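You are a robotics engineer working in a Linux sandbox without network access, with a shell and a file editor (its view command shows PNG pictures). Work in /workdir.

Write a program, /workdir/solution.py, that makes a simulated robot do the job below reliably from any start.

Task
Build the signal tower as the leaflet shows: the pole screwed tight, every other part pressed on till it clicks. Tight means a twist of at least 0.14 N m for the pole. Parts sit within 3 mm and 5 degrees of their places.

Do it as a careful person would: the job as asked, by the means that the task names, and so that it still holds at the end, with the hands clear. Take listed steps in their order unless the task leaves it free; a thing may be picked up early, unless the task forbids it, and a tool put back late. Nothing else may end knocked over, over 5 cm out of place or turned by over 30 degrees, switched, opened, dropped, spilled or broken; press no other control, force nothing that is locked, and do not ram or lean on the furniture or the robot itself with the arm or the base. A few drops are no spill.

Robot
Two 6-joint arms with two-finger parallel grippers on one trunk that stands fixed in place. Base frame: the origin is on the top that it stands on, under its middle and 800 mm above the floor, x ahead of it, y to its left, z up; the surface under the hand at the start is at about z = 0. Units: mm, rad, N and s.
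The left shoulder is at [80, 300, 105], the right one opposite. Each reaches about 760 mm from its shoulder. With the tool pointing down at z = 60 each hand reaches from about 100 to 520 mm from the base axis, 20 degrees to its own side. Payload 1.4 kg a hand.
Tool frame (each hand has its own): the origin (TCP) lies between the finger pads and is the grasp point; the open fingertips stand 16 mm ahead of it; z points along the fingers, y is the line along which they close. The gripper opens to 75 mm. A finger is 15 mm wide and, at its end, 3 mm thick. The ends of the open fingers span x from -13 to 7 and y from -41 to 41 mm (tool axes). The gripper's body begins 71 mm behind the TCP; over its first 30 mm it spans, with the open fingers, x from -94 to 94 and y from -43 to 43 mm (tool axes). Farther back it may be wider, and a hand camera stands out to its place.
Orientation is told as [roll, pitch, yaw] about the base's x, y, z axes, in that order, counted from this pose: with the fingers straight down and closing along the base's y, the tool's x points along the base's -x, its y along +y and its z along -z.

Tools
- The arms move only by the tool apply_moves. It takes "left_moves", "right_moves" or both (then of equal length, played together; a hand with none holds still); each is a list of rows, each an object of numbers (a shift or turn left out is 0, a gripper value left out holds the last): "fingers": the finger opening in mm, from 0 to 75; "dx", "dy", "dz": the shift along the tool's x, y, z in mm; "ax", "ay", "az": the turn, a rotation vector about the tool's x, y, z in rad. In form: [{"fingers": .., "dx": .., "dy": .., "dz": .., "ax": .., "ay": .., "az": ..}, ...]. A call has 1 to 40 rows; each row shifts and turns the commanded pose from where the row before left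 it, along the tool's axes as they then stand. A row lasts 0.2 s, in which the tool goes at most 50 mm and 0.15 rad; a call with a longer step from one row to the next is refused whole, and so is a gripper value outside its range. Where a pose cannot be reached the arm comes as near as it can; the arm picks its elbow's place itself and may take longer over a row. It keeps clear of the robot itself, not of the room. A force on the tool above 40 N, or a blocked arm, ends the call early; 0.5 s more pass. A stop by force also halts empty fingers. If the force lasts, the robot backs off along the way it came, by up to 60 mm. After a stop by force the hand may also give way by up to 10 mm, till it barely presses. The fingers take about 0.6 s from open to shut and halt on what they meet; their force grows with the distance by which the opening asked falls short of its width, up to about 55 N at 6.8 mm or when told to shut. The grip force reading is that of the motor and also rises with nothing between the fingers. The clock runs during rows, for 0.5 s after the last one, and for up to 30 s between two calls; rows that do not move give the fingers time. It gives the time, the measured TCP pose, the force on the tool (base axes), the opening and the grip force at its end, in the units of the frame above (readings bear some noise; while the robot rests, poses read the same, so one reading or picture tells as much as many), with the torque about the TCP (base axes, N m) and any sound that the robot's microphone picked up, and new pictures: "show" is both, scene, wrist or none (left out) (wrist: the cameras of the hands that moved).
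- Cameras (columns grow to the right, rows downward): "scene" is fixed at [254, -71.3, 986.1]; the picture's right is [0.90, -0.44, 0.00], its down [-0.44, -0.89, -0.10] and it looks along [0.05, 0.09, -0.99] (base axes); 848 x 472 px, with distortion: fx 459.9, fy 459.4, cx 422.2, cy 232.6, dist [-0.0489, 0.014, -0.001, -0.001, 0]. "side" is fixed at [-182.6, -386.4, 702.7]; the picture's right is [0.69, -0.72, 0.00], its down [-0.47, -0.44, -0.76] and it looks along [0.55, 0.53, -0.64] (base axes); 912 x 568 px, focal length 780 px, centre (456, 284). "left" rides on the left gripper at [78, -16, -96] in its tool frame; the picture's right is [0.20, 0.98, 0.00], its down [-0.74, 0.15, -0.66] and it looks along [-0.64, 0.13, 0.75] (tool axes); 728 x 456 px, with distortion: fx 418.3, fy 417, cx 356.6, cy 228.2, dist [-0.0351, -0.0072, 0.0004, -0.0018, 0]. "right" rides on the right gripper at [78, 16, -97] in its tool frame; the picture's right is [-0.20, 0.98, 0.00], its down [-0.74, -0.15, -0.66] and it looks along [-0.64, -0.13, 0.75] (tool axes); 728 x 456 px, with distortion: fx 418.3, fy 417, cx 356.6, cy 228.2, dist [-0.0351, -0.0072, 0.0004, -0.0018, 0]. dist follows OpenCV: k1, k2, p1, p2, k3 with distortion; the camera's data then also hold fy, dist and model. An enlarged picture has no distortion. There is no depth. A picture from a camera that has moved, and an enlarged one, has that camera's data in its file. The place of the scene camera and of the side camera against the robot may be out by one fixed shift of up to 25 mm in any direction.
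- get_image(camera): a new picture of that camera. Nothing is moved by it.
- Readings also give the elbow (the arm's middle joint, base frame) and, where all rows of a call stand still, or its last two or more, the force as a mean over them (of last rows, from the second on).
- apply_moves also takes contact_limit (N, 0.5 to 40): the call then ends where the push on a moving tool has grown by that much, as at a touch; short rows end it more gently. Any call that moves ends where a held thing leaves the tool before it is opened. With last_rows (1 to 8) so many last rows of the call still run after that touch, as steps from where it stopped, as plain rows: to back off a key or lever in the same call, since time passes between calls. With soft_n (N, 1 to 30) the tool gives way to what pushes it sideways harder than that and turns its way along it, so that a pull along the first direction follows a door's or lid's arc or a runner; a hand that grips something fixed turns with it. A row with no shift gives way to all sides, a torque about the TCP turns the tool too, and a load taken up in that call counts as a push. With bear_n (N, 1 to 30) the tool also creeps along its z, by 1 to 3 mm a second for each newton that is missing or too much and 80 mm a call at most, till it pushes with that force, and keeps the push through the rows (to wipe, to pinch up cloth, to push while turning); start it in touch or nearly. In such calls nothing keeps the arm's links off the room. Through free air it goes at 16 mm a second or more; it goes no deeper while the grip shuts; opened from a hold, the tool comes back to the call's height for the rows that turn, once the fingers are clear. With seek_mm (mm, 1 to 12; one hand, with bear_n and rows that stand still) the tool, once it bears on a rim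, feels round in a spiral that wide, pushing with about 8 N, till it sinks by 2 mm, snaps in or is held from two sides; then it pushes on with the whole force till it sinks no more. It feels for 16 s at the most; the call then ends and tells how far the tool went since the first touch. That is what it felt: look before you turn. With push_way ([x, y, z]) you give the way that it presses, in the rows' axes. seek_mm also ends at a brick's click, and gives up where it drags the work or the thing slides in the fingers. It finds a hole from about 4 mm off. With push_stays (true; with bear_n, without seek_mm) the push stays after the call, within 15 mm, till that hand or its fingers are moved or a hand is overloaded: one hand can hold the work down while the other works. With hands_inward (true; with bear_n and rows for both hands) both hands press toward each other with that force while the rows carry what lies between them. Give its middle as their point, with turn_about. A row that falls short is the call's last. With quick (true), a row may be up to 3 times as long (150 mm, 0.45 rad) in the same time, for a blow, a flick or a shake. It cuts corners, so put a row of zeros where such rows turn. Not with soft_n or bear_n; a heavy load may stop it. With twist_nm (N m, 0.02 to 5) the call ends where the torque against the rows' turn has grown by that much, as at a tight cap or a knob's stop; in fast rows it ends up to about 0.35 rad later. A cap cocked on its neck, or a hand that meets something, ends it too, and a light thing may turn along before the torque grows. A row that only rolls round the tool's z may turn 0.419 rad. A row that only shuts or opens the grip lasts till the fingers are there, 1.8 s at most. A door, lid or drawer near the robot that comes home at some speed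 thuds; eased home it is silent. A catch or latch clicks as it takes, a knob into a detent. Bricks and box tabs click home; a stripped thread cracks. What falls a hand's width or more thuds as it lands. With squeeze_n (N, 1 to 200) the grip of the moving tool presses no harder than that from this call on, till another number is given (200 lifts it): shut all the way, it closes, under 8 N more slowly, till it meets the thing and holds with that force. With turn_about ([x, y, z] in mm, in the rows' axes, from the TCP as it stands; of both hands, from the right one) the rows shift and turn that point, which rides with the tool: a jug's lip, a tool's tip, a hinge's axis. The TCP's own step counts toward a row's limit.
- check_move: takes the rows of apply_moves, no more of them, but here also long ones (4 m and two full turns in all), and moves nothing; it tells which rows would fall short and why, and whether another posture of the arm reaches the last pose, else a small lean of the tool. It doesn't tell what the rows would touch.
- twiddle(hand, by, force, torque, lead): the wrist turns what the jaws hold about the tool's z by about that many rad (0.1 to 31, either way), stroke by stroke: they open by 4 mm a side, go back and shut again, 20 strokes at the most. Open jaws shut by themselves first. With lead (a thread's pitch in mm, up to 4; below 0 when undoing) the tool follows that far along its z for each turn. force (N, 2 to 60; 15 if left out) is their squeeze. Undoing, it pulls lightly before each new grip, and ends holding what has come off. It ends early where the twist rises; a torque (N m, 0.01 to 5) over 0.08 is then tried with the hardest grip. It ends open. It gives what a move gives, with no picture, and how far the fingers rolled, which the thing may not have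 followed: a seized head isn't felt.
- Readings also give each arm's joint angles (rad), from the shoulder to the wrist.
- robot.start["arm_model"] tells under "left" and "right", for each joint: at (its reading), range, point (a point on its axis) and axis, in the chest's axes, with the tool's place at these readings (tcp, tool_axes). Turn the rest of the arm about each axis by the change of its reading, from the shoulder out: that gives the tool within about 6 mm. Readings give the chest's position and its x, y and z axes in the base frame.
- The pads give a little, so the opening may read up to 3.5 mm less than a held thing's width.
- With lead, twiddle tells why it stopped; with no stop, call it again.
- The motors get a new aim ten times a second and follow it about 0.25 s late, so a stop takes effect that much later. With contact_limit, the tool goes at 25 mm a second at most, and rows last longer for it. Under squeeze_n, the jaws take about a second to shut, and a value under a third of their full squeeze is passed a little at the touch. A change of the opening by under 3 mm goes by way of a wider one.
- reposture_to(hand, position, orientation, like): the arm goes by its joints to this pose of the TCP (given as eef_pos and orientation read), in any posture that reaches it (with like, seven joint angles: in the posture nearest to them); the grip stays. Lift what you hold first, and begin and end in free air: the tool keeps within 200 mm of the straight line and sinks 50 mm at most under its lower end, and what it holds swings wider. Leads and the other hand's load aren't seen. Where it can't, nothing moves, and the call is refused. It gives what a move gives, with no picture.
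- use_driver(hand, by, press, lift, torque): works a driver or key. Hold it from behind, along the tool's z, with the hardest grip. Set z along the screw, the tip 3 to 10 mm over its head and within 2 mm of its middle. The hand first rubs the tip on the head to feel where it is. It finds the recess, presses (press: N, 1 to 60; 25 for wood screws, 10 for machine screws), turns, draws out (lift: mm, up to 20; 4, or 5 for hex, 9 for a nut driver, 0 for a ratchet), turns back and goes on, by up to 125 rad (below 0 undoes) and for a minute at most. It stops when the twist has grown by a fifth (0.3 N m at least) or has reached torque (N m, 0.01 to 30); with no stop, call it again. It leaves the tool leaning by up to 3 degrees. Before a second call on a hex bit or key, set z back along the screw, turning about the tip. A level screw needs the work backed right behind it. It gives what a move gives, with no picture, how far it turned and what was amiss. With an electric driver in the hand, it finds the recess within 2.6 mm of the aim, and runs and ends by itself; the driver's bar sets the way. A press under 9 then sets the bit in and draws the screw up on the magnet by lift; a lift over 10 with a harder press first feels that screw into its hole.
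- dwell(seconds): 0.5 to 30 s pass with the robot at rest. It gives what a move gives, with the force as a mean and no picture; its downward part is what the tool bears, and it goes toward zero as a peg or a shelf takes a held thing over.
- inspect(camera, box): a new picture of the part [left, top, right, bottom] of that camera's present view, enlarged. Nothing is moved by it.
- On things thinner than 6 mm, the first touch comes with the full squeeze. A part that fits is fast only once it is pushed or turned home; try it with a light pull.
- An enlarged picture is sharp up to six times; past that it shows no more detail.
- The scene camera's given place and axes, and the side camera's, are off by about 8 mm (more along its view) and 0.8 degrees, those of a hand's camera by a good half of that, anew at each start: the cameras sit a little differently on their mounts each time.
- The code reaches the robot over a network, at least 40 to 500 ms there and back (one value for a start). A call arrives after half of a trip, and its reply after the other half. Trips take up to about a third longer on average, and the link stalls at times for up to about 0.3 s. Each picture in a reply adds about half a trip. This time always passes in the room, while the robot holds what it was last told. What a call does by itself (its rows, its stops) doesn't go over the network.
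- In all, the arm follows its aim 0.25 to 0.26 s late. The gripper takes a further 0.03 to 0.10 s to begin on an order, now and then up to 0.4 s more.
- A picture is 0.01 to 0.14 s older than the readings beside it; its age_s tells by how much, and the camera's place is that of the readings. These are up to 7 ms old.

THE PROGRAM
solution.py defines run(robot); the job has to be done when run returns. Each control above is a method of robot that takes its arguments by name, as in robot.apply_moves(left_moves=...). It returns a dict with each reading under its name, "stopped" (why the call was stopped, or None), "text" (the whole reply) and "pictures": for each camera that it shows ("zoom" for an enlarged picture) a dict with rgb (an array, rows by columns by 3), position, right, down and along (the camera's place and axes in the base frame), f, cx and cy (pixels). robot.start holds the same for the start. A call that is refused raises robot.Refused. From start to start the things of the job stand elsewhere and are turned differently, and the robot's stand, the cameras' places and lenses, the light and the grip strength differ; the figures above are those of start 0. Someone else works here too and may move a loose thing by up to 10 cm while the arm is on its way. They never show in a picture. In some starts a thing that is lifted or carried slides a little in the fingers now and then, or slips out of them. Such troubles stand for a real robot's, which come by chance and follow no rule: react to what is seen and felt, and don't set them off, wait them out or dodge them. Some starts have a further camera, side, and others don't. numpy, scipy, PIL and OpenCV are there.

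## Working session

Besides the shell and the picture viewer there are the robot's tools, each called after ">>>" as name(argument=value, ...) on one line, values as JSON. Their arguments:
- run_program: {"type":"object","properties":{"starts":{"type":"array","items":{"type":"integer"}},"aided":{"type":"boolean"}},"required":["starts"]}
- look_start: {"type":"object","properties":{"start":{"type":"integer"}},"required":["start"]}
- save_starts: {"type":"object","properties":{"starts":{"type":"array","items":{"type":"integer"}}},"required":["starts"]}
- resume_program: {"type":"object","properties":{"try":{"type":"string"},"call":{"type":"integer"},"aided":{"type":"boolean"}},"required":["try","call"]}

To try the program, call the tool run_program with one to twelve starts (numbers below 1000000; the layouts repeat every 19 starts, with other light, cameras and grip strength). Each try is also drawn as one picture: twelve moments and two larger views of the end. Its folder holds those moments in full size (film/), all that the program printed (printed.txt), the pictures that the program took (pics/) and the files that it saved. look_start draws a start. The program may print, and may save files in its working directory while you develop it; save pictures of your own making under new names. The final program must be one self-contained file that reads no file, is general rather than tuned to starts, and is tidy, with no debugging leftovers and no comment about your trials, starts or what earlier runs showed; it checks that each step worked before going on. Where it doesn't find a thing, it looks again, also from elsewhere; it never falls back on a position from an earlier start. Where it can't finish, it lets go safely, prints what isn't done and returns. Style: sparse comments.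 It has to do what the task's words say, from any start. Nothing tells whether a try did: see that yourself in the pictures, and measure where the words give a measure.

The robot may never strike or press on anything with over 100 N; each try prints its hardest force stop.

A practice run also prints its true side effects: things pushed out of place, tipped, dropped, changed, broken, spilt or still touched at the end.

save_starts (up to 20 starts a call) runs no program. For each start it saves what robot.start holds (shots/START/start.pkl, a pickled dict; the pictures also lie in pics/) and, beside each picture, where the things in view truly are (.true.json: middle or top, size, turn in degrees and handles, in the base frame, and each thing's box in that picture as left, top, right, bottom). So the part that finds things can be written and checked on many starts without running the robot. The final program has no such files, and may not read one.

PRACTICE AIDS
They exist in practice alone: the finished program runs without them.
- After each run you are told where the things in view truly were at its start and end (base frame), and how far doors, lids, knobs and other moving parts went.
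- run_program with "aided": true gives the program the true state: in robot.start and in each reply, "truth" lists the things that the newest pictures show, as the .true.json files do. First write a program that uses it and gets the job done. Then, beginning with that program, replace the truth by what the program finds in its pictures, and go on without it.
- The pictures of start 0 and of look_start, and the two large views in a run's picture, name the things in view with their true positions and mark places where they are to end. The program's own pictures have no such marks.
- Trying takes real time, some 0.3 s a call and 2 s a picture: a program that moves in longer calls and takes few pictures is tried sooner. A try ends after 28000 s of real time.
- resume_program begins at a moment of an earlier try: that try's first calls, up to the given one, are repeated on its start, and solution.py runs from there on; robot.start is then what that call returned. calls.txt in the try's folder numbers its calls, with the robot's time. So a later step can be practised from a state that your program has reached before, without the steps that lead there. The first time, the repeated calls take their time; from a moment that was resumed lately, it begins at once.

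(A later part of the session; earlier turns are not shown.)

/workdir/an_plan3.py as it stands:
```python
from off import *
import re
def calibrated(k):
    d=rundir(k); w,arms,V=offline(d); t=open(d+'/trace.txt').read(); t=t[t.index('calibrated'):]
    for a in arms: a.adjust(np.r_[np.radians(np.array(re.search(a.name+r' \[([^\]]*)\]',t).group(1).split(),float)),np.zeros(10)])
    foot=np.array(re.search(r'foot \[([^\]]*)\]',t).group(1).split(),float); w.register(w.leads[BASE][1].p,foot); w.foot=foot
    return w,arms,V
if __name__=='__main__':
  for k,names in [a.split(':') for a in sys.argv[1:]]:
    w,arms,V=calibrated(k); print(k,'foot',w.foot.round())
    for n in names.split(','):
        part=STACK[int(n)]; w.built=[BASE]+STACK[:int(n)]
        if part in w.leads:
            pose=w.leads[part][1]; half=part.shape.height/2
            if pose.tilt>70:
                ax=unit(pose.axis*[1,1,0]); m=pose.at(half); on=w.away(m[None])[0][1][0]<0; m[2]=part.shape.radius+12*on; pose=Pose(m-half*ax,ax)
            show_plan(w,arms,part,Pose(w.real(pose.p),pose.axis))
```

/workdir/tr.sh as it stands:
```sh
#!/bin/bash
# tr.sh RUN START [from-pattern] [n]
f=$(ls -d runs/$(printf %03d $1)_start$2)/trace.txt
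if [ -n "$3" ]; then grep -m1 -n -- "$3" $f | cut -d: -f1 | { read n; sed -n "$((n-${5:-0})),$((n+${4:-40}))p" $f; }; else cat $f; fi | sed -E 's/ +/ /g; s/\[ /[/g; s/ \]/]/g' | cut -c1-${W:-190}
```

```bash
cd /workdir && cat src/a_geometry.py src/b_shapes.py src/c_vision.py | tail -c +29400; cat src/d_arm.py
```

```text
s(views, t, R, opening):
    """The point between the fingertips in the frame of a hand's camera, which sits at about t, R in the tool's frame."""
    blend = np.uint8(np.mean([view.rgb for view in views], 0))
    view = View(dict(rgb=blend, f=views[0].f[0], fy=views[0].f[1], cx=views[0].c[0], cy=views[0].c[1]), t, R)
    share = np.linspace(.1, .9, 10)[:, None, None]
    X = (PAD_EDGE[:-1] + share * np.diff(PAD_EDGE, axis=0)).reshape(-1, 3) + [0, opening / 2, 0]
    X, T = np.vstack([X, X * [1, -1, 1]]), np.tile(np.diff(PAD_EDGE, axis=0), (2 * len(share), 1))
    found = []
    for shift in np.transpose(grid(range(-8, 9, 4), range(-8, 9, 4), range(-16, 17, 8))) @ R.T:
        for px in (8, 5, 3, 2, 1.5, 1.5):
            u, n = view.trace(X + shift, unit(T))
            off, strength = view.snap(u, n, px)
            shift = shift + robust_step(view.pull(X + shift, n), off, strength, px, np.eye(3) / 100, -shift)
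        found.append((np.mean(strength / (strength + .2) * (abs(off) < .8)), (TIP + shift - t) @ R))
    return max(found, key=lambda f: f[0])[1]


def find_screws(view, foot):
    """The foot's middle and axes in the camera's frame, by the dark sockets of its screws; None unless all four show."""
    x, y = np.meshgrid(*[np.arange(-58, 58, .25)] * 2)
    u = view.project(foot.at(SCREWS[0, 2]) + np.dstack([x, y]) @ frame_of(foot.axis)[:, :2].T)
    flat = sample(view.tone.mean(2), u)
    ring = np.min([ndimage.shift(flat, 11 * way[:2], order=0) for way in heading(np.arange(0, 6.2, .52))], 0)
    depth = cv2.GaussianBlur(ring - flat, (0, 0), 2) * (abs(np.hypot(x, y) - SCREWS[0, 0]) < 11)
    spots = {}
    for _ in SCREWS:
        at = np.unravel_index(depth.argmax(), depth.shape)
        if depth[at] < .5:
            return None
        distance = np.hypot(x - x[at], y - y[at])
        dark = np.maximum(flat[at] + .8 * depth[at] - flat, 0) * (distance < 2.6)
        spots[np.arctan2(y[at], x[at])] = np.average(u.reshape(-1, 2), 0, np.minimum(dark, .5 * dark.max()).ravel())
        depth[distance < 40] = 0
    rays = (np.array([spots[angle] for angle in sorted(spots)]) - view.c) / view.f
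    _, turn, p = cv2.solvePnP(SCREWS, rays, np.eye(3), None)
    p, R = p.ravel(), rot(turn.ravel())
    X = p + SCREWS @ R.T
    return (p, R) if abs(X[:, :2] - rays * X[:, 2:]).max() < .2 else None


# ---------------------------------------------------------------- arms

# How far an arm may differ from its data: joint offsets, base shift, the camera's shift and turn, and its focal length.
ARM_SPREAD = np.array([.01, .005, .008, .035, .04, .035, 1.5, 1.5, 1.5, 3, 3, 7, .005, .005, .005, .004])


class Arm:
    """An arm with its calibration. Poses and joint angles are the true ones, unless they are called read."""
    FRICTION = np.array([.005, .010, .012, .009, .006, .006])
    STIFFNESS = np.array([80., 80, 80, 10, 10, 10])

    def __init__(self, robot, name):
        self.robot, self.name = robot, name
        start = robot.start
        self.side = 1 if name == "left" else -1
        points = np.array(start["arm_model"][name]["point"]) + start["chest position"]
        self.nominal = Chain(np.array([*points[0, :2], points[1, 2]]))
        self.parked = np.array([self.side * 1.55, -.25, 1.75, .9, 0, 0])
        self.take(start)
        self.aim, self.grip, self.held, self.latched = self.read.copy(), 75., None, False
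        self.plain = start["pictures"][name]
        p, R = self.nominal.pose(self.read)
        t, C = camera_pose(self.plain)
        self.mount = (t - p) @ R, R.T @ C
        self.lever = self.nominal.jacobian(self.read, p)[:3]
        self.adjust(np.zeros(len(ARM_SPREAD)))

    def adjust(self, errors):
        """Takes on a calibration. The readings tend to be true at the start pose, so the base moves against the offsets."""
        self.offsets, shift, self.mount_error, stretch = np.split(errors, [6, 9, 15])
        self.chain = Chain(self.nominal.base + shift - .8 * self.lever @ self.offsets)
        self.zoom = 1 + stretch[0]

    def take(self, reply):
        R = Rotation.from_euler("xyz", reply[self.name + "_orientation"]).as_matrix() @ DOWN
        self.read = self.nominal.joints(np.array(reply[self.name + "_eef_pos"]), R)
        self.opening = reply[self.name + "_opening"]
        self.reply = reply
        for sound in re.findall("snap|click|pop", "".join(re.findall("heard:.*", reply["text"]))):
            self.latched = sound != "pop"

    @property
    def q(self):
        return self.read + self.offsets

    def pose(self, q=None):
        return self.chain.pose(self.q if q is None else q)

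    def joints(self, p, R):
        return self.chain.joints(p, R)

    def is_parked(self):
        return abs(self.read - self.parked).max() < .1

    def room(self, q):
        """The distance to the nearest joint limit; negative where q can't be had."""
        both = np.stack([q, q - self.offsets])
        return np.nan_to_num(np.minimum(both - Chain.LOW, Chain.HIGH - both).min((0, -1)), nan=-1)

    def grips(self, width):
        return -5 < self.opening - width < 2.5

    def camera(self, q):
        p, R = self.pose(q)
        C = R @ self.mount[1]
        return p + R @ self.mount[0] + C @ self.mount_error[:3], C @ rot(self.mount_error[3:])

    def eye(self, q, picture=None):
        """The hand's camera in a posture, with a picture if there is one."""
        (p, R), opening = self.pose(q), self.opening
        fingers = [lambda X: in_fingers((X - p) @ R, opening, 1.5)]
        eye = View(picture, *self.camera(q), fingers) if picture else Eye(self.plain, *self.camera(q), fingers)
        eye.f = eye.f * self.zoom
        return eye

    def look(self, at=None, half=None):
        """A picture of the hand's camera; with at, enlarged to about half mm around that point."""
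        if at is None:
            return self.eye(self.q, self.robot.get_image(camera=self.name)["pictures"][self.name])
        eye = self.eye(self.q)
        reach = eye.size * np.clip(half * eye.scale(at) / eye.size[1], .09, .49)
        u = np.clip(eye.project(at), reach, eye.size - reach)
        box = np.r_[u - reach, u + reach].round().tolist()
        return self.eye(self.q, self.robot.inspect(camera=self.name, box=box)["pictures"]["zoom"])

    def between(self, a, b, step):
        """Postures from a (left out) to b, no more than a row apart."""
        p, R = self.nominal.pose(np.linspace(a, b, 9))
        rows = max(length(np.diff(p, axis=0)).max() / step, length(rotvec(R[:-1].transpose(0, 2, 1) @ R[1:])).max() / .135)
        return list(np.linspace(a, b, int(8 * rows) + 2)[1:])

    def rows(self, aims):
        p, R = self.nominal.pose(aims)
        steps = np.c_[np.einsum("nij,ni->nj", R[:-1], np.diff(p, axis=0)), rotvec(R[:-1].transpose(0, 2, 1) @ R[1:])]
        rows = [dict(zip(("dx", "dy", "dz", "ax", "ay", "az"), row.tolist())) for row in steps]
        rows[0]["fingers"] = float(self.grip)
        return {self.name + "_moves": rows}

    def aims(self, stations, step):
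        """What to tell the arm, row by row, for it to pass through these postures."""
        if np.isnan(stations).any():
            raise Setback("a pose is out of reach")
        path = [self.aim]
        for q in stations:
            path += self.between(path[-1], np.clip(q - self.offsets, Chain.LOW + .004, Chain.HIGH - .004), step)

    def allows(self, stations):
        """Whether the robot, which keeps clear of itself, would go through these postures."""
        if np.isnan(stations).any():
            return False
        path = self.aims(stations, 40.)
        path = path[np.linspace(0, len(path) - 1, min(len(path), 41)).round().astype(int)]
        return "fall short" not in self.robot.check_move(**self.rows(path))["text"]

    def play(self, stations, fingers=None, step=40., **options):
        """Moves through postures, with one row for each that is near."""
        self.grip = self.grip if fingers is None else fingers
        path = self.aims([*stations, stations[-1]], step)
        for first in range(1, len(path), 40):
            aims = path[first - 1:first + 40]
            self.take(self.robot.apply_moves(**self.rows(aims), **options))
            self.aim = aims[-1]
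            if self.reply["stopped"] or "out of reach" in self.reply["text"]:
                self.aim = self.read.copy()
                raise Setback(self.reply["stopped"] or "a pose is out of reach")

    def fingers(self, opening, **options):
        self.play([self.aim + self.offsets] * 3, opening, **options)

    def synchronise(self):
        """Rows are relative, and stops lose count of them: this tells the arm its aim outright."""
        p, R = self.nominal.pose(self.aim)
        self.take(self.robot.reposture_to(hand=self.name, position=p.tolist(), like=list(self.reply[self.name + "_joint angles"]),
                                          orientation=Rotation.from_matrix(R @ DOWN).as_euler("xyz").tolist()))

    def led(self, p, R, step):
        """Aims along the straight way to a pose; each joint is led by as much as friction holds it back."""
        p0, R0 = self.pose()
        s = np.linspace(0, 1, int(length(p - p0) / step) + 2)[1:, None]
        way = self.joints(p0 + s * (p - p0), R0 @ rot(s * rotvec(R0.T @ R)))
        return way + self.FRICTION * np.tanh((way - self.q) / .002)

    def glide(self, p, R, within=np.inf, step=6.):
        """A short, exact move. Gives the miss."""
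        for _ in range(3):
            self.play(self.led(p, R, step))
            miss = length(p - self.pose()[0])
            if miss < within:
                break
        return miss

    def loaded(self, q, point, force):
        """The aim with which the soft joints, held in posture q, push with a force at a point."""
        return q + force @ self.chain.jacobian(q, point)[:3] / 1000 / self.STIFFNESS


def calibrate(arms, sightings, tips):
    """Adjusts the arms so that all sightings agree on the foot. Gives the foot's place, and the worst miss.

    sightings holds (arm, read joints, the foot's middle and axes in the camera's frame), tips each arm's fingertips in it.
    """
    def feet():
        return [(t + C @ (p * [1, 1, arm.zoom]), C @ R) for arm, read, p, R in sightings for t, C in [arm.camera(read + arm.offsets)]]

    def misses(x):
        out = [x[3:]]
        for arm, tip, errors in zip(arms, tips, x[3:].reshape(len(arms), -1)):
            arm.adjust(errors * ARM_SPREAD)
            t, C = arm.mount
            out.append((t + C @ (arm.mount_error[:3] + rot(arm.mount_error[3:]) @ (tip * [1, 1, arm.zoom])) - TIP) / .6)
        for p, R in feet():
            out += [(p - [*x[:2], 0]) / 1.2, np.r_[R[:2, 2], np.sin(4 * (bearing(R[:, 0]) - x[2])) / 4] / .005]
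        return np.concatenate(out)

    p, R = feet()[0]
    x = least_squares(misses, np.r_[p[:2], bearing(R[:, 0]), np.zeros(len(ARM_SPREAD) * len(arms))]).x
    misses(x)
    foot = np.r_[x[:2], 0]
    return foot, max(length(p - foot) for p, _ in feet())
```

```bash
cd /workdir && cat src/e_world.py src/f_plan.py
```

```text
# ---------------------------------------------------------------- the table from above

AREA = np.array([[40., -380], [640, 520]])
BOARD_TOP, RACK_TOP, CLUTTER_TOP = 12., 24., 75.
LEAFLET_SIZE, LEAFLET_LEAN = np.array([420., 297]), np.radians(64)


def top_view(robot, scale=1.25):
    """Enlarged pictures of the scene camera, joined into one that looks straight down with x up and y to the left."""
    plain = robot.get_image(camera="scene")["pictures"]["scene"]
    whole = View(plain, *camera_pose(plain))
    x, y = np.meshgrid(*(np.arange(high, low, -1 / scale) for low, high in AREA.T), indexing="ij")
    X = np.dstack([x, y, 0 * x])
    u = whole.project(X)
    shown, coarse = whole.holds(u, 1), sample(whole.rgb, u)
    low, high = u[shown].min(0), u[shown].max(0)
    counts = np.ceil((high - low) / whole.size / whole.scale(X[shown].mean(0)) * scale - .15).astype(int)
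    total, weight = coarse * 1e-3, np.full(x.shape + (1,), 1e-3)
    for corner in np.transpose(grid(*map(range, counts))):
        box = np.clip(low + (high - low) / counts * [corner, corner + 1] + [[-8], [8]], 0, whole.size)
        picture = robot.inspect(camera="scene", box=box.round().ravel().tolist())["pictures"]["zoom"]
        tile = Eye(picture, *camera_pose(picture))
        u = tile.project(X)
        depth = np.clip(np.minimum(u, tile.size - 1 - u).min(-1) - 2, 0, 40) * shown
        if depth.any():
            fine = sample(picture["rgb"], u)
            gain = np.median((coarse[depth > 0] + 1.) / (fine[depth > 0] + 1.), 0)
            total, weight = total + fine * gain * depth[..., None] ** 2, weight + depth[..., None] ** 2
    cy, cx = (AREA[1] - whole.t[:2]) * scale
    picture = dict(rgb=np.clip(total / weight, 0, 255).astype(np.uint8), f=scale * whole.t[2], cx=cx, cy=cy)
    return View(picture, whole.t, np.array([[0., -1, 0], [-1, 0, 0], [0, 0, -1]]))


def leaflet_frame(yaw):
    """Axes along the leaflet's lower edge, up its face, and into it."""
    return about(2, yaw) @ about(1, np.pi / 2 - LEAFLET_LEAN) @ np.array([[0., 0, 1], [1, 0, 0], [0, 1, 0]])


def find_leaflet(view):
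    """The middle of the leaflet's lower edge and its yaw: where white paper begins along three sides."""
    paper, half = view.tone.min(2), LEAFLET_SIZE[0] / 2
    rim = np.array([(s, 0, 0, 1) for s in np.linspace(-half, half, 41)]
                   + [(side * half, up, -side, 0) for side in (1, -1) for up in range(10, 130, 12)])
    best = np.array([520., 50, 0])
    for reach, step, depth in (((110, 150, .06), (3, 6, .02), 3.5), ((4, 10, .02), (1, 2, .005), 1.5)):
        x, y, yaw = grid(*(middle + np.arange(-far, far * 1.01, by) for middle, far, by in zip(best, reach, step)))
        axes = leaflet_frame(yaw)[..., :2].transpose(0, 2, 1)
        inner, outer = (sample(paper, view.project(np.c_[x, y, 0 * x][:, None] + (rim[:, :2] + d * rim[:, 2:]) @ axes))
                        for d in (depth, -depth))
        best = np.c_[x, y, yaw][np.clip(inner - outer, -.5, 3).mean(1).argmax()]
    return np.array([*best[:2], 0]), best[2]


def find_layers(view, things):
    """(height, distance map) for the blue boards, for what is fixed on them, and for clutter."""
    def flat(image, height):
        x, y = np.meshgrid(*(np.arange(low, high) for low, high in AREA.T), indexing="ij")
        return sample(np.float32(image), view.project(np.dstack([x, y, 0 * x + height])))

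    def blobs(mask, size):
        return cv2.morphologyEx(np.uint8(mask), cv2.MORPH_OPEN, np.ones((size, size)))

    free = np.ones(view.rgb.shape[:2], np.uint8)
    for shape, pose in things:
        hull = cv2.convexHull(np.int32(view.project(view.outline(shape, pose, 3.)[0])))
        cv2.polylines(cv2.fillPoly(free, [hull], 0), [hull], True, 0, 9)
    blue = cv2.morphologyEx(blobs(flat(view.tint("blue"), BOARD_TOP) > .7, 15), cv2.MORPH_CLOSE, np.ones((45, 45)))
    boards = np.zeros_like(blue)
    for contour in cv2.findContours(blue, cv2.RETR_EXTERNAL, cv2.CHAIN_APPROX_SIMPLE)[0]:
        if cv2.contourArea(contour) > 6000:
            cv2.fillPoly(boards, [np.int32(cv2.boxPoints(cv2.minAreaRect(contour)))], 1)
    racks = blobs(cv2.erode(boards, np.ones((7, 7))) * flat(free * (view.tint("blue") < .3), RACK_TOP - 3) > .5, 6)
    sharp = view.grain * free[..., None] * view.contrast / (view.contrast + .1)
    texture = cv2.GaussianBlur(length(sharp), (0, 0), 10) - length(cv2.GaussianBlur(sharp, (0, 0), 10))
    clutter = blobs(flat(texture, BOARD_TOP) * (1 - boards) > .2, 20)
    return [(height, cv2.distanceTransform(1 - mask, cv2.DIST_L2, 5) - cv2.distanceTransform(mask, cv2.DIST_L2, 5))
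            for height, mask in ((BOARD_TOP, boards), (RACK_TOP, racks), (RACK_TOP, clutter))]


def outside(*excess):
    """Signed distance to a box, from how far a point lies beyond each pair of its faces."""
    return np.sqrt(sum(np.maximum(e, 0) ** 2 for e in excess)) + np.minimum(np.maximum.reduce(excess), 0)


def cylinder(X, pose, radius, height):
    d = X - pose.p
    h = d @ pose.axis
    return outside(np.sqrt(np.maximum(np.einsum("...i,...i", d, d) - h * h, 0)) - radius, abs(h - height / 2) - height / 2)


class World:
    """What stands on the table. The tower is kept in the base frame, all else on the scene camera's map of it."""

    def __init__(self, arms):
        self.fixtures = [(Pose(np.zeros(3), UP), 65, 900)]
        self.fixtures += [(Pose(arm.chain.base * [1, 1, 0], UP), 40, 150) for arm in arms]
        self.parked = {arm.side: Pose(shoulder, unit(elbow - shoulder))
                       for arm in arms for shoulder, elbow, *_ in [arm.chain.links(arm.parked)]}
        self.leaflet, self.layers = (np.array([470., 50, 0]), 0.), []
        self.leads, self.misses, self.latest, self.earlier = {}, [], None, None
        self.foot, self.built = None, [BASE]
        self.pairs, self.gain, self.shift = [], 1 + 0j, 0j

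    def real(self, X):
        w = self.gain * (X[..., 0] + 1j * X[..., 1]) + self.shift
        return np.stack([w.real, w.imag, X[..., 2]], -1)

    def mapped(self, X):
        w = (X[..., 0] + 1j * X[..., 1] - self.shift) / self.gain
        return np.stack([w.real, w.imag, X[..., 2]], -1)

    def register(self, mapped, real):
        """Ties the map to the base frame by one more point, unless the thing there has moved meanwhile."""
        a, b = complex(*mapped[:2]), complex(*real[:2])
        if self.pairs and abs(self.gain * a + self.shift - b) > 6 + .05 * min(abs(a - known) for known, _ in self.pairs):
            return
        self.pairs.append((a, b))
        da, db = (np.array(self.pairs) - np.mean(self.pairs, 0)).T
        self.gain = (db @ da.conj() + 1e4) / (da @ da.conj() + 1e4)
        self.shift = b - self.gain * a

    def seat(self, part):
        return Pose(self.foot + part.seat * UP, UP)

    def tower(self):
        return [] if self.foot is None else [(part.shape, self.seat(part)) for part in self.built]

    def loose(self, without=None):
        return [(part.shape, pose) for part, (_, pose) in self.leads.items() if part is not without and part not in self.built]

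    def behind_leaflet(self, X):
        s, u, n = np.moveaxis((X - self.leaflet[0]) @ leaflet_frame(self.leaflet[1]), -1, 0)
        return outside(abs(s) - LEAFLET_SIZE[0] / 2, u - LEAFLET_SIZE[1], -n)

    def away(self, X):
        """For each layer: its height, and how far beside it these points of the map are."""
        cell = np.clip(X[..., :2] - AREA[0], 0, AREA[1] - AREA[0] - 1).astype(int)
        return [(height, distances[cell[..., 0], cell[..., 1]]) for height, distances in self.layers]

    def update(self, view, parts):
        """Takes in a top view. Parts that no longer show where they did are looked for anew."""
        tower = [(shape, Pose(self.mapped(pose.p), UP)) for shape, pose in self.tower()]
        view.blockers = [solid(shape, pose, 3.) for shape, pose in tower[1:]]
        self.leaflet = find_leaflet(view)
        for part in [BASE, *parts]:
            score, pose = self.leads.get(part, (0, None))
            if pose is None or (likeness(view, part, pose) < score - .2 and view.share_seen(part.shape, pose) > .9) or part is BASE:
                self.leads.pop(part, None)
                self.leads.update(self.best_lead(view, part))
        if BASE in self.leads:
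            foot = self.real(self.leads[BASE][1].p) * [1, 1, 0]
            if self.foot is None or length(foot - self.foot) > 10:
                self.foot = foot
        self.layers = find_layers(view, tower + [(part.shape, pose) for part, (_, pose) in self.leads.items()])
        self.latest, self.earlier = view, self.earlier or view

    def best_lead(self, view, part):
        """Edges that were there before the part got lost count less, and so do spots where it was sought in vain."""
        misses, half = [spot for missed, spot in self.misses if missed is part], part.shape.height / 2
        fresh, ranked, lost = copy(view), [], bool(self.earlier) and part is not BASE
        if lost:
            fresh.grain = view.grain - .5 * self.earlier.grain
        for _, pose in search_all(fresh, part, thorough=lost):
            level = resting_height(part.shape, pose.axis) + (0 if part is BASE else BOARD_TOP / 2)
            middle = view.on_level(view.project(pose.at(half)), level)
            if self.behind_leaflet(middle) > 0 and likeness(view, part, pose) > .15:
                doubt = .3 * sum(length(middle - spot) < 20 for spot in misses)
                ranked.append((likeness(fresh, part, pose) - doubt, Pose(middle - half * pose.axis, pose.axis)))
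        if not ranked:
            return {}
        pose = max(ranked, key=lambda r: r[0])[1]
        return {part: (likeness(view, part, pose), pose)}

    def gap(self, X, without=None):
        """Distance from points to the nearest obstacle other than the table."""
        M = self.mapped(X)
        gaps = [cylinder(X, *fixture) for fixture in self.fixtures] + [self.behind_leaflet(M)]
        gaps += [cylinder(X, pose, *bulk) for shape, pose in self.tower() for bulk in shape.bulk]
        gaps += [cylinder(M - BOARD_TOP / 2 * UP, pose, *shape.bulk[0]) for shape, pose in self.loose(without)]
        layers = [outside(away, X[..., 2] - height) for height, away in self.away(M)]
        return np.min(gaps + layers[:2] + [np.maximum(unsure, 2.5) for unsure in layers[2:]], 0)


# ---------------------------------------------------------------- paths and grasps

# Balls that fill a finger (x, z, radius) and the rest of the left hand (x, y, z, radius), in the tool's frame.
FINGER_BALLS = np.array([(5, 14.5, 1.5), (0, 14.5, 1.5), (-5, 14.5, 1.5), (4, 7, 3), (-3, 7, 3), (-10, 7, 3),
                         (3, -2, 4.5), (-6, -2, 4.5), (-15, -2, 4.5), (2, -14, 7), (-12, -14, 7), (-25, -14, 7),
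                         (0, -28, 10), (-18, -28, 10), (-36, -28, 10), (-2, -44, 14), (-28, -44, 14), (-54, -44, 14),
                         (-8, -60, 14), (-45, -60, 14), (-80, -60, 14)])
HAND_BALLS = np.array([(-44, 15, -98, 32), (-44, -15, -98, 32), (-5, 0, -98, 30), (-77, 18, -87, 20), (-77, -18, -87, 20),
                       (-44, 0, -135, 35), (35, -5, -120, 14), (60, -10, -118, 14), (88, -16, -107, 22)])
BASE_BOX = np.array([40, 104, 59])
# Where a part's axis may cross the pads (x, z, cost), and at which of its heights.
PAD_POINTS = np.array([(0, 5, 0), (0, 10, .8), (-2, 11.5, 1.5), (2, 11.5, 1.5)])
GRIP_HEIGHTS = {POLE: (28, 38, 16), TERMINAL: (17, 22), LAMP: (21, 24, 15), LENS: (23, 29), COVER: (10.5, 12.5, 5.5)}
BACK_OFF, HOPELESS, STROKE_STEP = 55., 60., 7.5


def place_balls(chain, q, centres, other):
    """Where the hand's balls and points on the links are, and how far from its own upper arm and the other one."""
    shoulder, elbow, wrist, cross, p, R = chain.links(q)
    hand, count = p[..., None, :] + centres @ np.swapaxes(R, -1, -2), centres.shape[-2]
    forearm = np.stack([cross, wrist, *(elbow + k * (wrist - elbow) for k in (0, .25, .5, .75)), (shoulder + elbow) / 2], -2)
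    X = np.concatenate([hand, forearm], -2)
    gap = np.minimum(cylinder(X, other, 38, Chain.UPPER + 60), length(X - other.p) - 60)
    d, upper = hand - shoulder[..., None, :], unit(elbow - shoulder)[..., None, :]
    own = np.minimum(length(d - upper * np.clip((d * upper).sum(-1, keepdims=True), 0, Chain.UPPER)) - 32,
                     length(d + 12 * heading(q[..., :1]) + 8 * UP) - np.where(centres[..., 0] > 50, 51, 58))
    gap[..., :count] = np.minimum(gap[..., :count], own)
    return X, gap


def clearance(world, arm, q, opening, without=None):
    """For postures q: the gaps of the hand's, the load's and the links' balls to obstacles, and to the table.

    The robot keeps clear of itself, and of a box round each arm's base, by its readings. Those gaps count double.
    """
    x, z, r = FINGER_BALLS.T
    balls = [np.c_[x, side * r, z, r] for side in (1, -1)] + [HAND_BALLS * [1, arm.side, 1, 1]]
    if arm.held and arm.held[0] is not without:
        shape, hold = arm.held[0].shape, arm.held[1]
        balls += [[(*hold.at(h), shape.radius * 1.15) for h in shape.height * np.array([.3, .7])]]
    balls = np.vstack(balls)
    travel = np.outer(np.repeat([.5, -.5, 0], [len(r), len(r), len(balls) - 2 * len(r)]), [0, 1, 0])
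    centres = balls[:, :3] + np.multiply.outer(opening, travel)
    X, gap = place_balls(arm.chain, q, centres, world.parked[-arm.side])
    read, read_gap = place_balls(arm.nominal, q - arm.offsets, centres, world.parked[-arm.side])
    box = outside(*np.moveaxis(abs(abs(read) - abs(arm.nominal.base) * [1, 1, 0]) - BASE_BOX, -1, 0))
    radii = np.r_[balls[:, 3], [45] * (X.shape[-2] - len(balls))]
    return np.minimum(2 * (np.min([gap, read_gap, box], 0) - radii), world.gap(X, without) - radii), X[..., 2] - radii


def shifted(arm, q, shift):
    """The posture with the TCP shifted, and the tool leaning outward no more than it must; None if there is none."""
    p, R = arm.pose(q)
    options = arm.joints(p + shift, rot(np.outer(np.radians(np.arange(0, 60, 3)), heading(q[0] - np.pi / 2))) @ R)
    options = options[arm.room(options) > .03]
    return options[0] if len(options) else None


def route(world, arm, goal):
    """Stations to a posture that keep off what is known, and above what may not be."""
    def detours(q):
        vias = [shifted(arm, q, up * UP - back * heading(q[0])) for up, back in zip(*grid((0, 40, 85, 140, 220), (0, 100)))]
        return np.array([q] + [via for via in vias[1:] if via is not None])

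    def cost(a, b):
        path = np.linspace(a, b, 18)
        gap, low = (d.min(-1) for d in clearance(world, arm, path, max(arm.opening, arm.grip)))
        tip = np.gradient(arm.pose(path)[0], axis=0)
        way = length(tip) + 6 * length(b - a)
        return (way * (1 + (np.maximum(35 - gap, 0) / 5) ** 2 + 500 * (np.minimum(gap, low) < 2))
                + length(tip[..., :2]) * np.maximum(CLUTTER_TOP - low, 0) / 3).sum(0)

    first, last = detours(arm.q), detours(goal)
    total = cost(first[:1], first)[:, None] + cost(first[:, None], last[None]) + cost(last, last[:1])
    i, j = np.unravel_index(total.argmin(), total.shape)
    return ([first[i]] if i else []) + ([last[j]] if j else []) + [goal]


def viewpoints(world, arm, target, distances, without=None):
    """Postures from which the hand's camera sees a point above the fingers, and their lines of sight."""
    lean, side, roll, distance = grid(np.radians(np.arange(-5, 62, 8)), np.radians(np.arange(-45, 46, 15)),
                                      np.radians(np.arange(-90, 91, 22.5)), distances)
    R = about(2, bearing(target - arm.chain.base)) @ about(1, -lean) @ about(0, side) @ about(2, roll) @ DOWN
    sight = R @ arm.mount[1] @ unit(np.array([0, -.22, 1]))
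    q = arm.joints(target - distance[:, None] * sight - R @ arm.mount[0], R)
    fine = arm.room(q) > .1
    q, sight, distance = q[fine], sight[fine], distance[fine]
    gaps, heights = clearance(world, arm, q, 75.)
    ray = target - sight[:, None] * np.linspace(60, distance, 8).T[..., None]
    fine = (gaps.min(-1) > 25) & (heights.min(-1) > CLUTTER_TOP - 10) & (world.gap(ray, without).min(-1) > 12)
    return q[fine], sight[fine]


def endwise(hold):
    return abs(hold.axis[..., 1]) > .7


def span(part, hold):
    """A part's width between the pads."""
    return np.where(endwise(hold), part.shape.height, 2 * part.shape.radius)


def wide(part, hold):
    """The opening with which the fingers come down around a part."""
    return np.minimum(span(part, hold) + 15, 75)


def holds_of(part):
    """The ways to hold a part, as poses in the tool's frame, and what speaks against each.

    A slim part that has rolled against something can be taken by its ends.
    """
    shape = part.shape
    axes = [*about(1, -np.radians(np.arange(-170, 181, 10))) @ -UP] + [(0, 1, 0), (0, -1, 0)] * (shape in (LAMP, POLE))
    n, point, height = grid(range(len(axes)), range(len(PAD_POINTS)), GRIP_HEIGHTS[shape])
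    axis, (x, z, cost) = np.array(axes)[n], PAD_POINTS[point].T
    ends = abs(axis[:, 1])
    cost, height = cost + abs(height - height[0]) / 12 + 6 * ends, np.where(ends, shape.height / 2, height)
    return Pose(np.c_[x, 0 * x, z] - height[:, None] * axis, axis), cost


def tool_poses(pose, holds, turns):
    """Tool poses, by hold and by turn about the part's axis, that put the held part in a pose."""
    level = unit(np.cross(pose.axis, UP + [1e-3, 0, 0]))
    outer = np.array([np.cross(level, pose.axis), level, pose.axis]).T @ about(2, turns)
    across = unit(np.cross([1e-4, 1, 0], holds.axis))
    inner = np.stack([across, np.cross(holds.axis, across), holds.axis], -2).reshape(-1, 1, 3, 3)
    R = outer @ inner
    return pose.p - (R @ holds.p.reshape(-1, 1, 3, 1))[..., 0], R


def grasp_costs(world, arm, part, holds, p, R, rise, floor=0.):
    """How awkward and how tight each tool pose is, with room to back off and to lift by rise. Also gives the postures."""
    q = np.array([arm.joints(p + shift, R) for shift in (0, -BACK_OFF / 2 * R[..., 2], -BACK_OFF * R[..., 2], rise * UP)])
    room = arm.room(q).min(0)
    fine, cost = room > .02, np.full(room.shape, np.inf)
    gaps, heights = clearance(world, arm, q[:, fine], np.ravel(wide(part, holds))[np.nonzero(fine)[0]], part)
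    gaps = np.minimum(gaps, heights - floor)
    finger = np.interp(FINGER_BALLS[:, 1], [-40, 7], [14, 4])
    wanted = np.r_[finger, finger, [20] * (gaps.shape[-1] - 2 * len(finger))]
    cost[fine] = (3 * (np.maximum(1 - gaps / wanted, 0) ** 2).sum(-1).max(0) + 25 * (gaps.min((0, -1)) < -1)
                  + np.interp(room[fine], [.02, .06, .12, .2], [15, 2.5, .7, 0]) + .15 * (q[0, fine, 4:] ** 2).sum(-1))
    return cost, q[0]


def best_grasps(world, arm, part, pose, holds, step=15., rise=30., failed=()):
    """For each hold of a part in a pose: the least cost, and the posture that has it. Postures that failed cost more.

    The fingers keep above the part's lowest point, as it may look higher over the table than it is.
    """
    floor = np.clip(pose.at(part.shape.height / 2)[2] - resting_height(part.shape, pose.axis), 0, 20)
    cost, q = grasp_costs(world, arm, part, holds, *tool_poses(pose, holds, np.radians(np.arange(0, 360, step))), rise, floor)
    cost += sum(12 * ramp(length(np.nan_to_num(q) - other), .6, .2) for other in failed)
    return cost.min(1), q[np.arange(len(q)), cost.argmin(1)]


def rise_over_tower(world, part, but=None):
    """How far over its seat a part is when it clears the tower's top, parts of one shape left out."""
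    return max(pose.p[2] + shape.height for shape, pose in world.tower() if shape is not but) - part.seat


def mounting_costs(world, arm, part, holds, step=15.):
    """Fingertips that reach lower than the part would land on the tower before it is home."""
    cost, q = best_grasps(world, arm, part, world.seat(part), holds, step, rise_over_tower(world, part) + 25)
    slant = np.degrees(np.arctan2(holds.axis[..., 0], -holds.axis[..., 2]))
    tips = np.minimum(*(((corner - holds.p) * holds.axis).sum(-1) for corner in ([FINGER_EDGE, 0, 16], [FINGER_X[-1], 0, 16])))
    return np.where((tips < .5) | endwise(holds), np.inf, cost + ((slant + 20) / 45) ** 2 + 2 * ramp(tips, 4.5, 1.5)), q


def stagings(world, part):
    """Poses in which a part could be put down on a free bit of the table."""
    spots = np.transpose(grid(np.arange(200, 421, 20.), np.arange(-160, 261, 20.), [0.]))
    room = np.min([world.gap(spots + z * UP, part) for z in (2, 40)], 0)
    tower = length(spots - world.foot)
    merit = np.minimum(room, 70) + np.minimum(tower, 200) / 8 - length(spots - [300, 50, 0]) / 20
    poses = []
    for _ in range(2):
        spot = spots[merit.argmax()]
        merit[length(spots - spot) < 120] -= 100
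        poses += [Pose(spot + resting_height(part.shape, axis) * UP - part.shape.height / 2 * axis, axis)
                  for axis in (UP, -UP, *heading(np.radians(np.arange(0, 360, 30))))]
    return poses


def plan_grasp(world, arms, part, pose, failed):
    """The best way to take a part to the tower: (arm, hold, posture, None), or with a pose to put it down in first."""
    holds, own = holds_of(part)
    picks = [best_grasps(world, arm, part, pose, holds, failed=failed) for arm in arms]
    picking = np.array([cost + own for cost, _ in picks])
    mounting = finishing = np.array([mounting_costs(world, arm, part, holds)[0] for arm in arms])
    plans = [(picking + mounting, None)]
    if plans[0][0].min() > 16:
        places = stagings(world, part)
        there = np.array([[best_grasps(world, arm, part, place, holds, 30. if place.axis[2] else 180.)[0] for arm in arms]
                          for place in places])
        tolls = np.array([8 + 8 * (part.shape is (LAMP if place.axis[2] else COVER)) for place in places])
        for _ in range(2):
            staged = there + (tolls + (there + own + finishing).min((1, 2)))[:, None, None]
            finishing = np.minimum(mounting, staged.min(0))
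        plans += zip(picking + staged, places)
    cost, staging = min(plans, key=lambda plan: plan[0].min())
    if cost.min() > 2 * HOPELESS:
        raise Setback("no hand can get at it")
    a, h = np.unravel_index(cost.argmin(), cost.shape)
    return arms[a], Pose(holds.p[h], holds.axis[h]), picks[a][1][h], staging


def plan_strokes(world, arms, pole):
    """The arm, and its tool poses from the start to the end of the longest clockwise stroke around the pole."""
    slant = np.radians(np.arange(-40, 41, 10))
    axis = np.c_[np.sin(slant), 0 * slant, -np.cos(slant)]
    holds = Pose([0, 0, 5] - 34 * axis, axis)
    p, R = tool_poses(pole, holds, -np.radians(np.arange(0, 720, STROKE_STEP)))
    strokes = []
    for arm in arms:
        cost, q = grasp_costs(world, arm, STACK[0], holds, p, R, 0.)
        steady = (np.maximum(cost[:, 1:], cost[:, :-1]) < 5) & (abs(np.diff(q, axis=1)).max(-1) < .3)
        for h, row in enumerate(steady):
            for run, in ndimage.find_objects(ndimage.label(row)[0]):
                span = slice(run.start, min(run.stop, run.start + 28) + 1)
                strokes.append((span.stop - span.start - 12 * abs(slant[h]), arm, p[h, span], R[h, span]))
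    if not strokes:
        raise Setback("no hand has room to turn the pole")
    return max(strokes, key=lambda stroke: stroke[0])[1:]
```

```bash
cd /workdir && export OMP_NUM_THREADS=1 OPENBLAS_NUM_THREADS=1 && cat see.py && cat an_sight.py && python see.py r31_48 59 61 67 69 -c 2
```

```text
# usage: see.py RUNDIR n1 n2 ... [-c cols] [-z scale]  -> v/see.png
import sys; from lib import *
def views(d):
    out=[]; f=open(d+'/views.pkl','rb')
    while True:
        try: out.append(pickle.load(f))
        except Exception: return out
def marks(d):
    out={}; f=open(d+'/marks.pkl','rb')
    while True:
        try: n,s,p,a=pickle.load(f); out.setdefault(n,[]).append((globals()[s],Pose(p,a)))
        except Exception: return out
def getview(rec):
    tag,pic,t,R,extra=rec; pic=dict(pic); pic['rgb']=cv2.imdecode(pic['rgb'],1); v=View(pic,t,R); v.extra=extra; v.tag=tag
    if 'pose' in extra:
        (p,Rt),o=extra['pose'],extra['opening']; v.blockers=[lambda X: in_fingers((X-p)@Rt,o,1.5)]
    return v
def rundir(k): return glob.glob(f'/workdir/runs/{int(k):03d}_*')[0] if '_' not in str(k) else glob.glob('/workdir/runs/%03d_start%s'%(int(k.split('_')[0]),k.split('_')[1]))[0]
if __name__=='__main__':
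    a=sys.argv[1:]; cols,z,plain=2,1.,False
    if '-c' in a: i=a.index('-c'); cols=int(a[i+1]); del a[i:i+2]
    if '-z' in a: i=a.index('-z'); z=float(a[i+1]); del a[i:i+2]
    if '-p' in a: a.remove('-p'); plain=True
    ims=[]
    for x in a:
        if x.startswith('r'): d=rundir(x[1:]); V,M=views(d),marks(d); name=x; continue
        n=int(x); v=getview(V[n]); im=v.rgb.copy()
        for sh,pose in ([] if plain else M.get(n,[])): draw(v,sh,pose,im)
        cv2.putText(im,f'{name} {n} {v.tag}',(4,18),0,.6,(255,0,255),2); ims.append(im)
    sheet(ims,cols,'/workdir/v/see.png',z)
from an_plan3 import *
import time
def case(k,n):
    w,arms,V=calibrated(k); e=V[n][4]; arm=[a for a in arms if a.name==e['arm']][0]
    name,hp,ha=e['held']; part=[p for p in STACK if p.name==name][0]; arm.held=part,Pose(hp,ha); arm.opening=e['opening']
    w.built=[BASE]+STACK[:STACK.index(part)]
    return w,arm,part,e
if __name__=='__main__':
  for k,n in (('31_47',88),('31_48',79),('31_55',91)):
    world,arm,part,e=case(k,n); p,R=e['pose']; print(k,np.degrees(e['q']).round())
    anchor = [part for part in world.built if part.shape.radius > 20][-1]
    seat, above = world.seat(anchor), world.tower()[world.built.index(anchor) + 1:]
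    def share_seen(q):
        eye = arm.eye(q); eye.blockers += [solid(*thing, 2.) for thing in above + [(arm.held[0].shape, arm.held[1].out_of(*arm.pose(q)))]]
        return eye.share_seen(anchor.shape, seat)
    along, across, up, tip = grid((0, -30, 30, -60, 60, -90, 90,-120,120), (0, -40, 40), (0, 20,-20,-40), (0, -.25, .25, -.5, .5))
    shifts = np.c_[along, across, up] @ [unit(np.cross(R[:, 1], UP)), R[:, 1], UP]
    postures, costs = arm.joints(p + shifts, R @ about(1, tip)), length(shifts) / 250 + abs(tip)
    fine = arm.room(postures) > .02; print(fine.sum())
    fine[fine] = np.min(clearance(world, arm, postures[fine], arm.opening), (0, 2)) > 3; print(fine.sum())
    r=[(round(float(share_seen(postures[i])),2),round(float(costs[i]),2),int(along[i]),int(across[i]),int(up[i]),float(tip[i])) for i in np.flatnonzero(fine)]
    print(sorted(r,key=lambda x:x[1]-3*min(x[0],.7))[:10]); print(sorted(r,key=lambda x:x[1]-min(x[0],.7))[:5])
```

View /workdir/v/see.png

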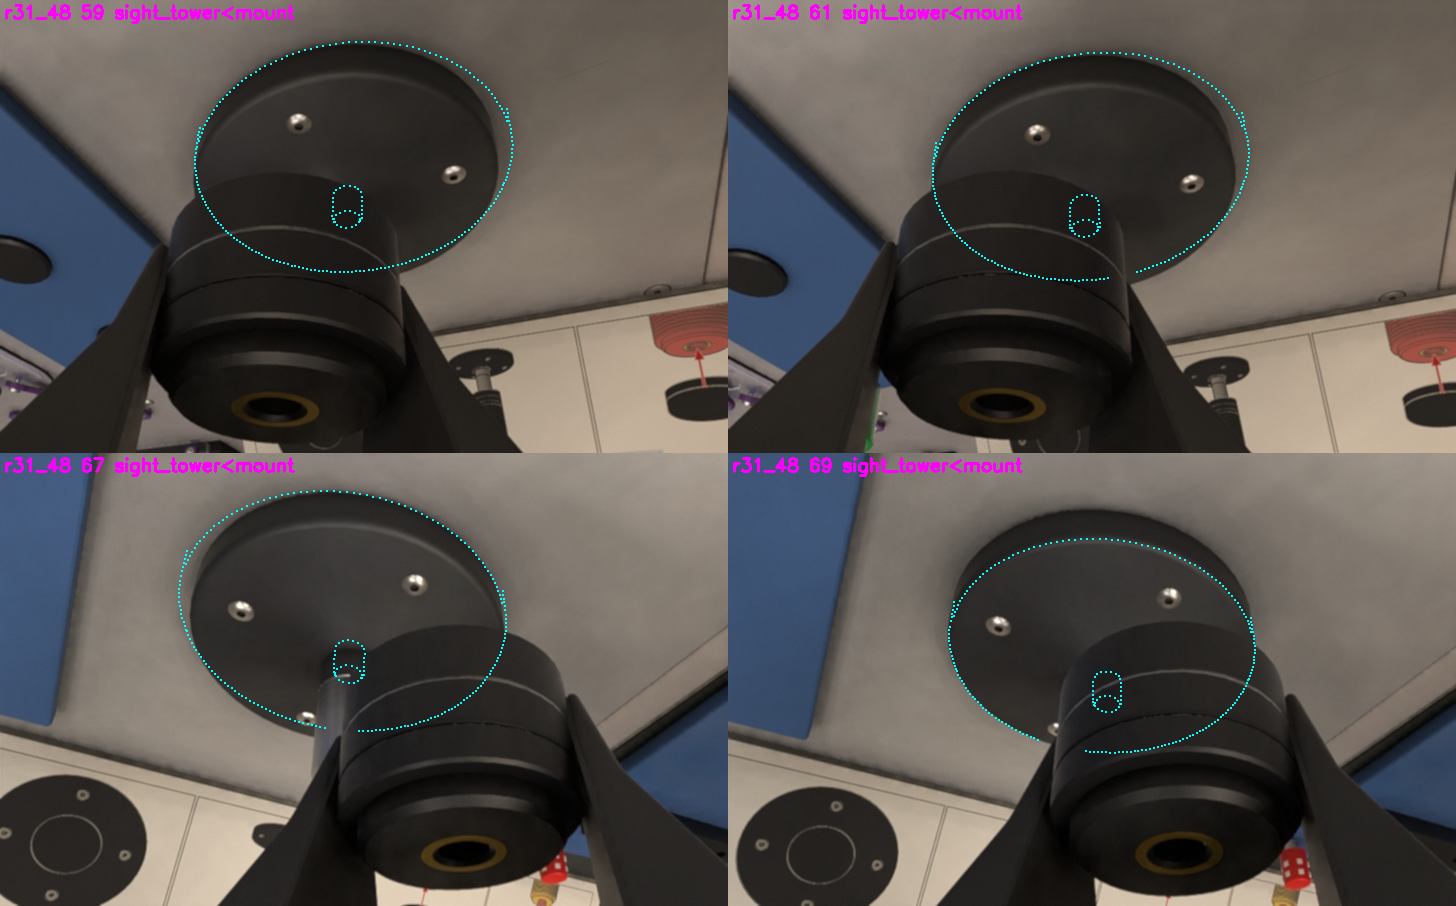

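```bash
cd /workdir && export OMP_NUM_THREADS=1 OPENBLAS_NUM_THREADS=1 && cat lib.py an_plan3.py && cat src/xdev.py && W=200 ./tr.sh 31 48 "view 5[89]\|view 6[01789]\|calibrated" 0 0
```

```text
import glob
for f in sorted(glob.glob('/workdir/src/[a-w]_*.py')): exec(compile(open(f).read(),f,'exec'),globals())
from tools import *
np.set_printoptions(precision=2,suppress=True,linewidth=170)
def draw(view,shape,pose,im=None,col=(0,255,255),z=1,step=None):
    im=cv2.resize(view.rgb,None,fx=z,fy=z,interpolation=cv2.INTER_CUBIC) if im is None else im
    X,T=view.outline(shape,pose,step or max(.5,5/view.scale(pose.p)/z)); X=X[view.sees(X)]
    for u in view.project(X):
        x,y=np.round((u+.5)*z-.5).astype(int); im[max(y,0):y+2,max(x,0):x+2]=col
    return im
from off import *
import re
def calibrated(k):
    d=rundir(k); w,arms,V=offline(d); t=open(d+'/trace.txt').read(); t=t[t.index('calibrated'):]
    for a in arms: a.adjust(np.r_[np.radians(np.array(re.search(a.name+r' \[([^\]]*)\]',t).group(1).split(),float)),np.zeros(10)])
    foot=np.array(re.search(r'foot \[([^\]]*)\]',t).group(1).split(),float); w.register(w.leads[BASE][1].p,foot); w.foot=foot
    return w,arms,V
if __name__=='__main__':
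  for k,names in [a.split(':') for a in sys.argv[1:]]:
    w,arms,V=calibrated(k); print(k,'foot',w.foot.round())
    for n in names.split(','):
        part=STACK[int(n)]; w.built=[BASE]+STACK[:int(n)]
        if part in w.leads:
            pose=w.leads[part][1]; half=part.shape.height/2
            if pose.tilt>70:
                ax=unit(pose.axis*[1,1,0]); m=pose.at(half); on=w.away(m[None])[0][1][0]<0; m[2]=part.shape.radius+12*on; pose=Pose(m-half*ax,ax)
            show_plan(w,arms,part,Pose(w.real(pose.p),pose.axis))


# ======== development hooks
import builtins, pickle, time, traceback, sys
np.set_printoptions(precision=1, suppress=True, linewidth=200)
_T = {}; _LOG = []; _B = []; _N = [0]
def trace(*a):
    with open('trace.txt', 'a') as f: builtins.print(*a, file=f)
def print(*a):
    builtins.print(*a); trace('!!!!', *a)
    if sys.exc_info()[0] not in (None, Setback): trace(traceback.format_exc()); builtins.print('EXCEPTION', sys.exc_info()[0])
class _Count:
    def __init__(s, robot): s.r = robot; s.start = robot.start; s.Refused = robot.Refused
    def __getattr__(s, k):
        def f(**kw):
            _N[0] += 1; r = getattr(s.r, k)(**kw)
            for t in r.get('truth') or []: _T[t['name']] = t
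            return r
        return f
def _caller(n=2):
    f = sys._getframe(n); out = []
    while f and len(out) < 2:
        if f.f_code.co_name not in ('glide', 'fingers', 'go', 'wrapped', '<genexpr>', '<lambda>', '<listcomp>'): out.append(f.f_code.co_name)
        f = f.f_back
    return '<'.join(out)
def _wrap(owner, name, after):
    old = owner[name] if isinstance(owner, dict) else getattr(owner, name)
    def wrapped(*a, **k):
        out = None; t = time.process_time()
        try:
            out = old(*a, **k); return out
        finally:
            try: after(out, time.process_time() - t, *a, **k)
            except Exception: trace(traceback.format_exc())
    owner.__setitem__(name, wrapped) if isinstance(owner, dict) else setattr(owner, name, wrapped)
def _played(out, t, a, *r, **k):
    r = a.reply; h = a.name; p, R = a.pose()
    more = [l for l in r['text'].split('\n') if l and not l.startswith(('left_', 'right_', 'time_s', 'chest', 'left joints', 'right joints', 'truth', 'head'))]
    trace(f"  #{_N[0]} {r['time_s']:.0f}s {h[0]} {_caller(3)}", p, 'lag', np.round(1000 * (a.aim - a.read)).astype(int), 'F', r[h + '_wrist_force'], 'Mz', r[h + '_moment'][2], 'op', r[h + '_opening'], r[h + '_gripper_force'], r['stopped'] or '', more or '')
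_wrap(Arm, 'play', _played)
_V = []
def _keep(v, tag):
    v.n = len(_V); _V.append(0); v.marks = []
    pickle.dump((tag, dict(rgb=cv2.imencode('.png', v.rgb)[1], f=v.f[0], fy=v.f[1], cx=v.c[0], cy=v.c[1]), v.t, v.R, v.extra), open('views.pkl', 'ab'))
def _looked(v, t, a, *r, **k):
    v.extra = dict(arm=a.name, q=a.q, read=a.read, pose=a.pose(), opening=a.opening, held=a.held and (a.held[0].name, a.held[1].p, a.held[1].axis), call=_N[0]); _keep(v, _caller(3))
_wrap(Arm, 'look', _looked)
def _topped(v, t, *a, **k): v.extra = dict(call=_N[0], truth=dict(_T)); _keep(v, 'top')
_wrap(globals(), 'top_view', _topped)
def _truth(part):
    t = _T.get({'foot': 'tower foot'}.get(part.name, part.name.replace(' lamp', ' plug-in lamp')))
    return t and (np.array(t['centre']), t['tilt'])
def _mark(v, shape, pose):
    if hasattr(v, 'n'): pickle.dump((v.n, [k for k, s in globals().items() if s is shape and k.isupper()][0], pose.p, pose.axis), open('marks.pkl', 'ab'))
def _refound(out, t, v, part, pose, *a, **k):
    _mark(v, part.shape, out[1]); trace(f'    view {v.n} refind {part.name} {t:.1f}s', out[1].p - pose.p, f'turned {degrees_between(out[1].axis, pose.axis):.1f} edges {out[0]:.2f} like {likeness(v, part, out[1]):.2f}')
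_wrap(globals(), 'refind', _refound)
_P = [0]
def _polished(out, t, *a, **k): _P[0] = out[0]
_wrap(globals(), 'polish', _polished)
def _searched(out, t, v, part, *a, **k):
    if out and k.get('close'): _mark(v, part.shape, out[0][1]); trace(f'    view {v.n} search {part.name} {t:.1f}s', [(round(float(s), 2), round(float(p.tilt))) for s, p in out[:5]])
_wrap(globals(), 'search', _searched)
def _updated(out, t, w, v, parts):
    trace(f'  survey view {v.n} {t:.0f}s foot', w.foot, 'leaflet', w.leaflet[0], 'gain', np.round(w.gain, 3))
    for part, (s, pose) in w.leads.items(): _mark(v, part.shape, pose)
    trace('    ', ' | '.join(f'{part.name} {s:.2f} {w.real(pose.at(part.shape.height / 2))[:2].round().astype(int)} {pose.tilt:.0f}' for part, (s, pose) in w.leads.items()))
_wrap(World, 'update', _updated)
def _inspected(out, t, b, part, guess):
    trace('  inspect', part.name, out and (out.at(part.shape.height / 2), round(out.tilt), out.at(part.shape.height / 2) - guess.at(part.shape.height / 2)), 'truth', _truth(part))
_wrap(Builder, 'inspect', _inspected)
def _slant(h): return round(float(np.degrees(np.arctan2(h.axis[0], -h.axis[2]))), 1)
def _allowed(out, t, a, st):
    if not out: trace('    refused', _caller(3))
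_wrap(Arm, 'allows', _allowed)
def _planned(out, t, w, arms, part, pose, failed):
    if out:
        arm, hold, q, st = out; trace(f'  plan {part.name} {t:.1f}s', arm.name, 'slant', _slant(hold), hold.p, 'q', np.degrees(q).round(), 'pick', best_grasps(w, arm, part, pose, hold)[0], 'mount', mounting_costs(w, arm, part, hold)[0], st and ('staging', st.p, st.axis))
_wrap(globals(), 'plan_grasp', _planned)
_oldhold = Builder.check_hold
def check_hold(b, arm):
    part, h0 = arm.held; _oldhold(b, arm); h1 = arm.held[1]
    trace(f'    view {len(_V) - 1} hold', h1.at(part.shape.height / 2) - h0.at(part.shape.height / 2), 'slant', _slant(h0), '->', _slant(h1), 'y', h1.p[1].round(1), f'edges {_P[0]:.2f}')
    P = h1.out_of(*arm.pose()); pickle.dump((len(_V) - 1, [k for k, s in globals().items() if s is part.shape and k.isupper()][0], P.p, P.axis), open('marks.pkl', 'ab'))
Builder.check_hold = check_hold
def _calibrated(out, t, arms, sight, tips):
    trace(f'  calibrated {t:.1f}s foot', out[0], 'truth', _truth(BASE), 'n', len(sight), 'worst', round(out[1], 1))
    for a in arms: trace('    ', a.name, np.degrees(a.offsets), a.mount_error[:3], np.degrees(a.mount_error[3:]), round(a.zoom, 3))
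_wrap(globals(), 'calibrate', _calibrated)
_oldfeel = Builder.feel_home
def feel_home(b, arm, part, p, R, entry):
    n = _N[0]; trace('  target', p, 'entry', entry)
    try: _oldfeel(b, arm, part, p, R, entry)
    finally:
        d = arm.pose()[0] - p; L = about(2, bearing(np.cross(R[:, 1], UP)))
        trace('  HOME', part.name, arm.name, 'calls', _N[0] - n, 'latched', arm.latched, 'off', d @ L, 'slant', _slant(arm.held[1]), 'q', np.degrees(arm.q).round())
Builder.feel_home = feel_home
def _stroked(out, t, *a):
    if out: trace('  strokes', out[0].name, 7.5 * (len(out[1]) - 1), 'deg, lean', degrees_between(-out[2][0][:, 2], UP).round())
_wrap(globals(), 'plan_strokes', _stroked)
_run = run
def run(robot):
    t = time.time()
    try: _run(_Count(robot))
    except Exception: trace(traceback.format_exc()); raise
    finally: trace('END calls', _N[0], 'cpu', round(time.process_time()), 'real', round(time.time() - t))
 calibrated 0.6s foot [386.8 24.9 0.] truth (array([385., 24., 17.]), 0) n 14 worst 2.2
```

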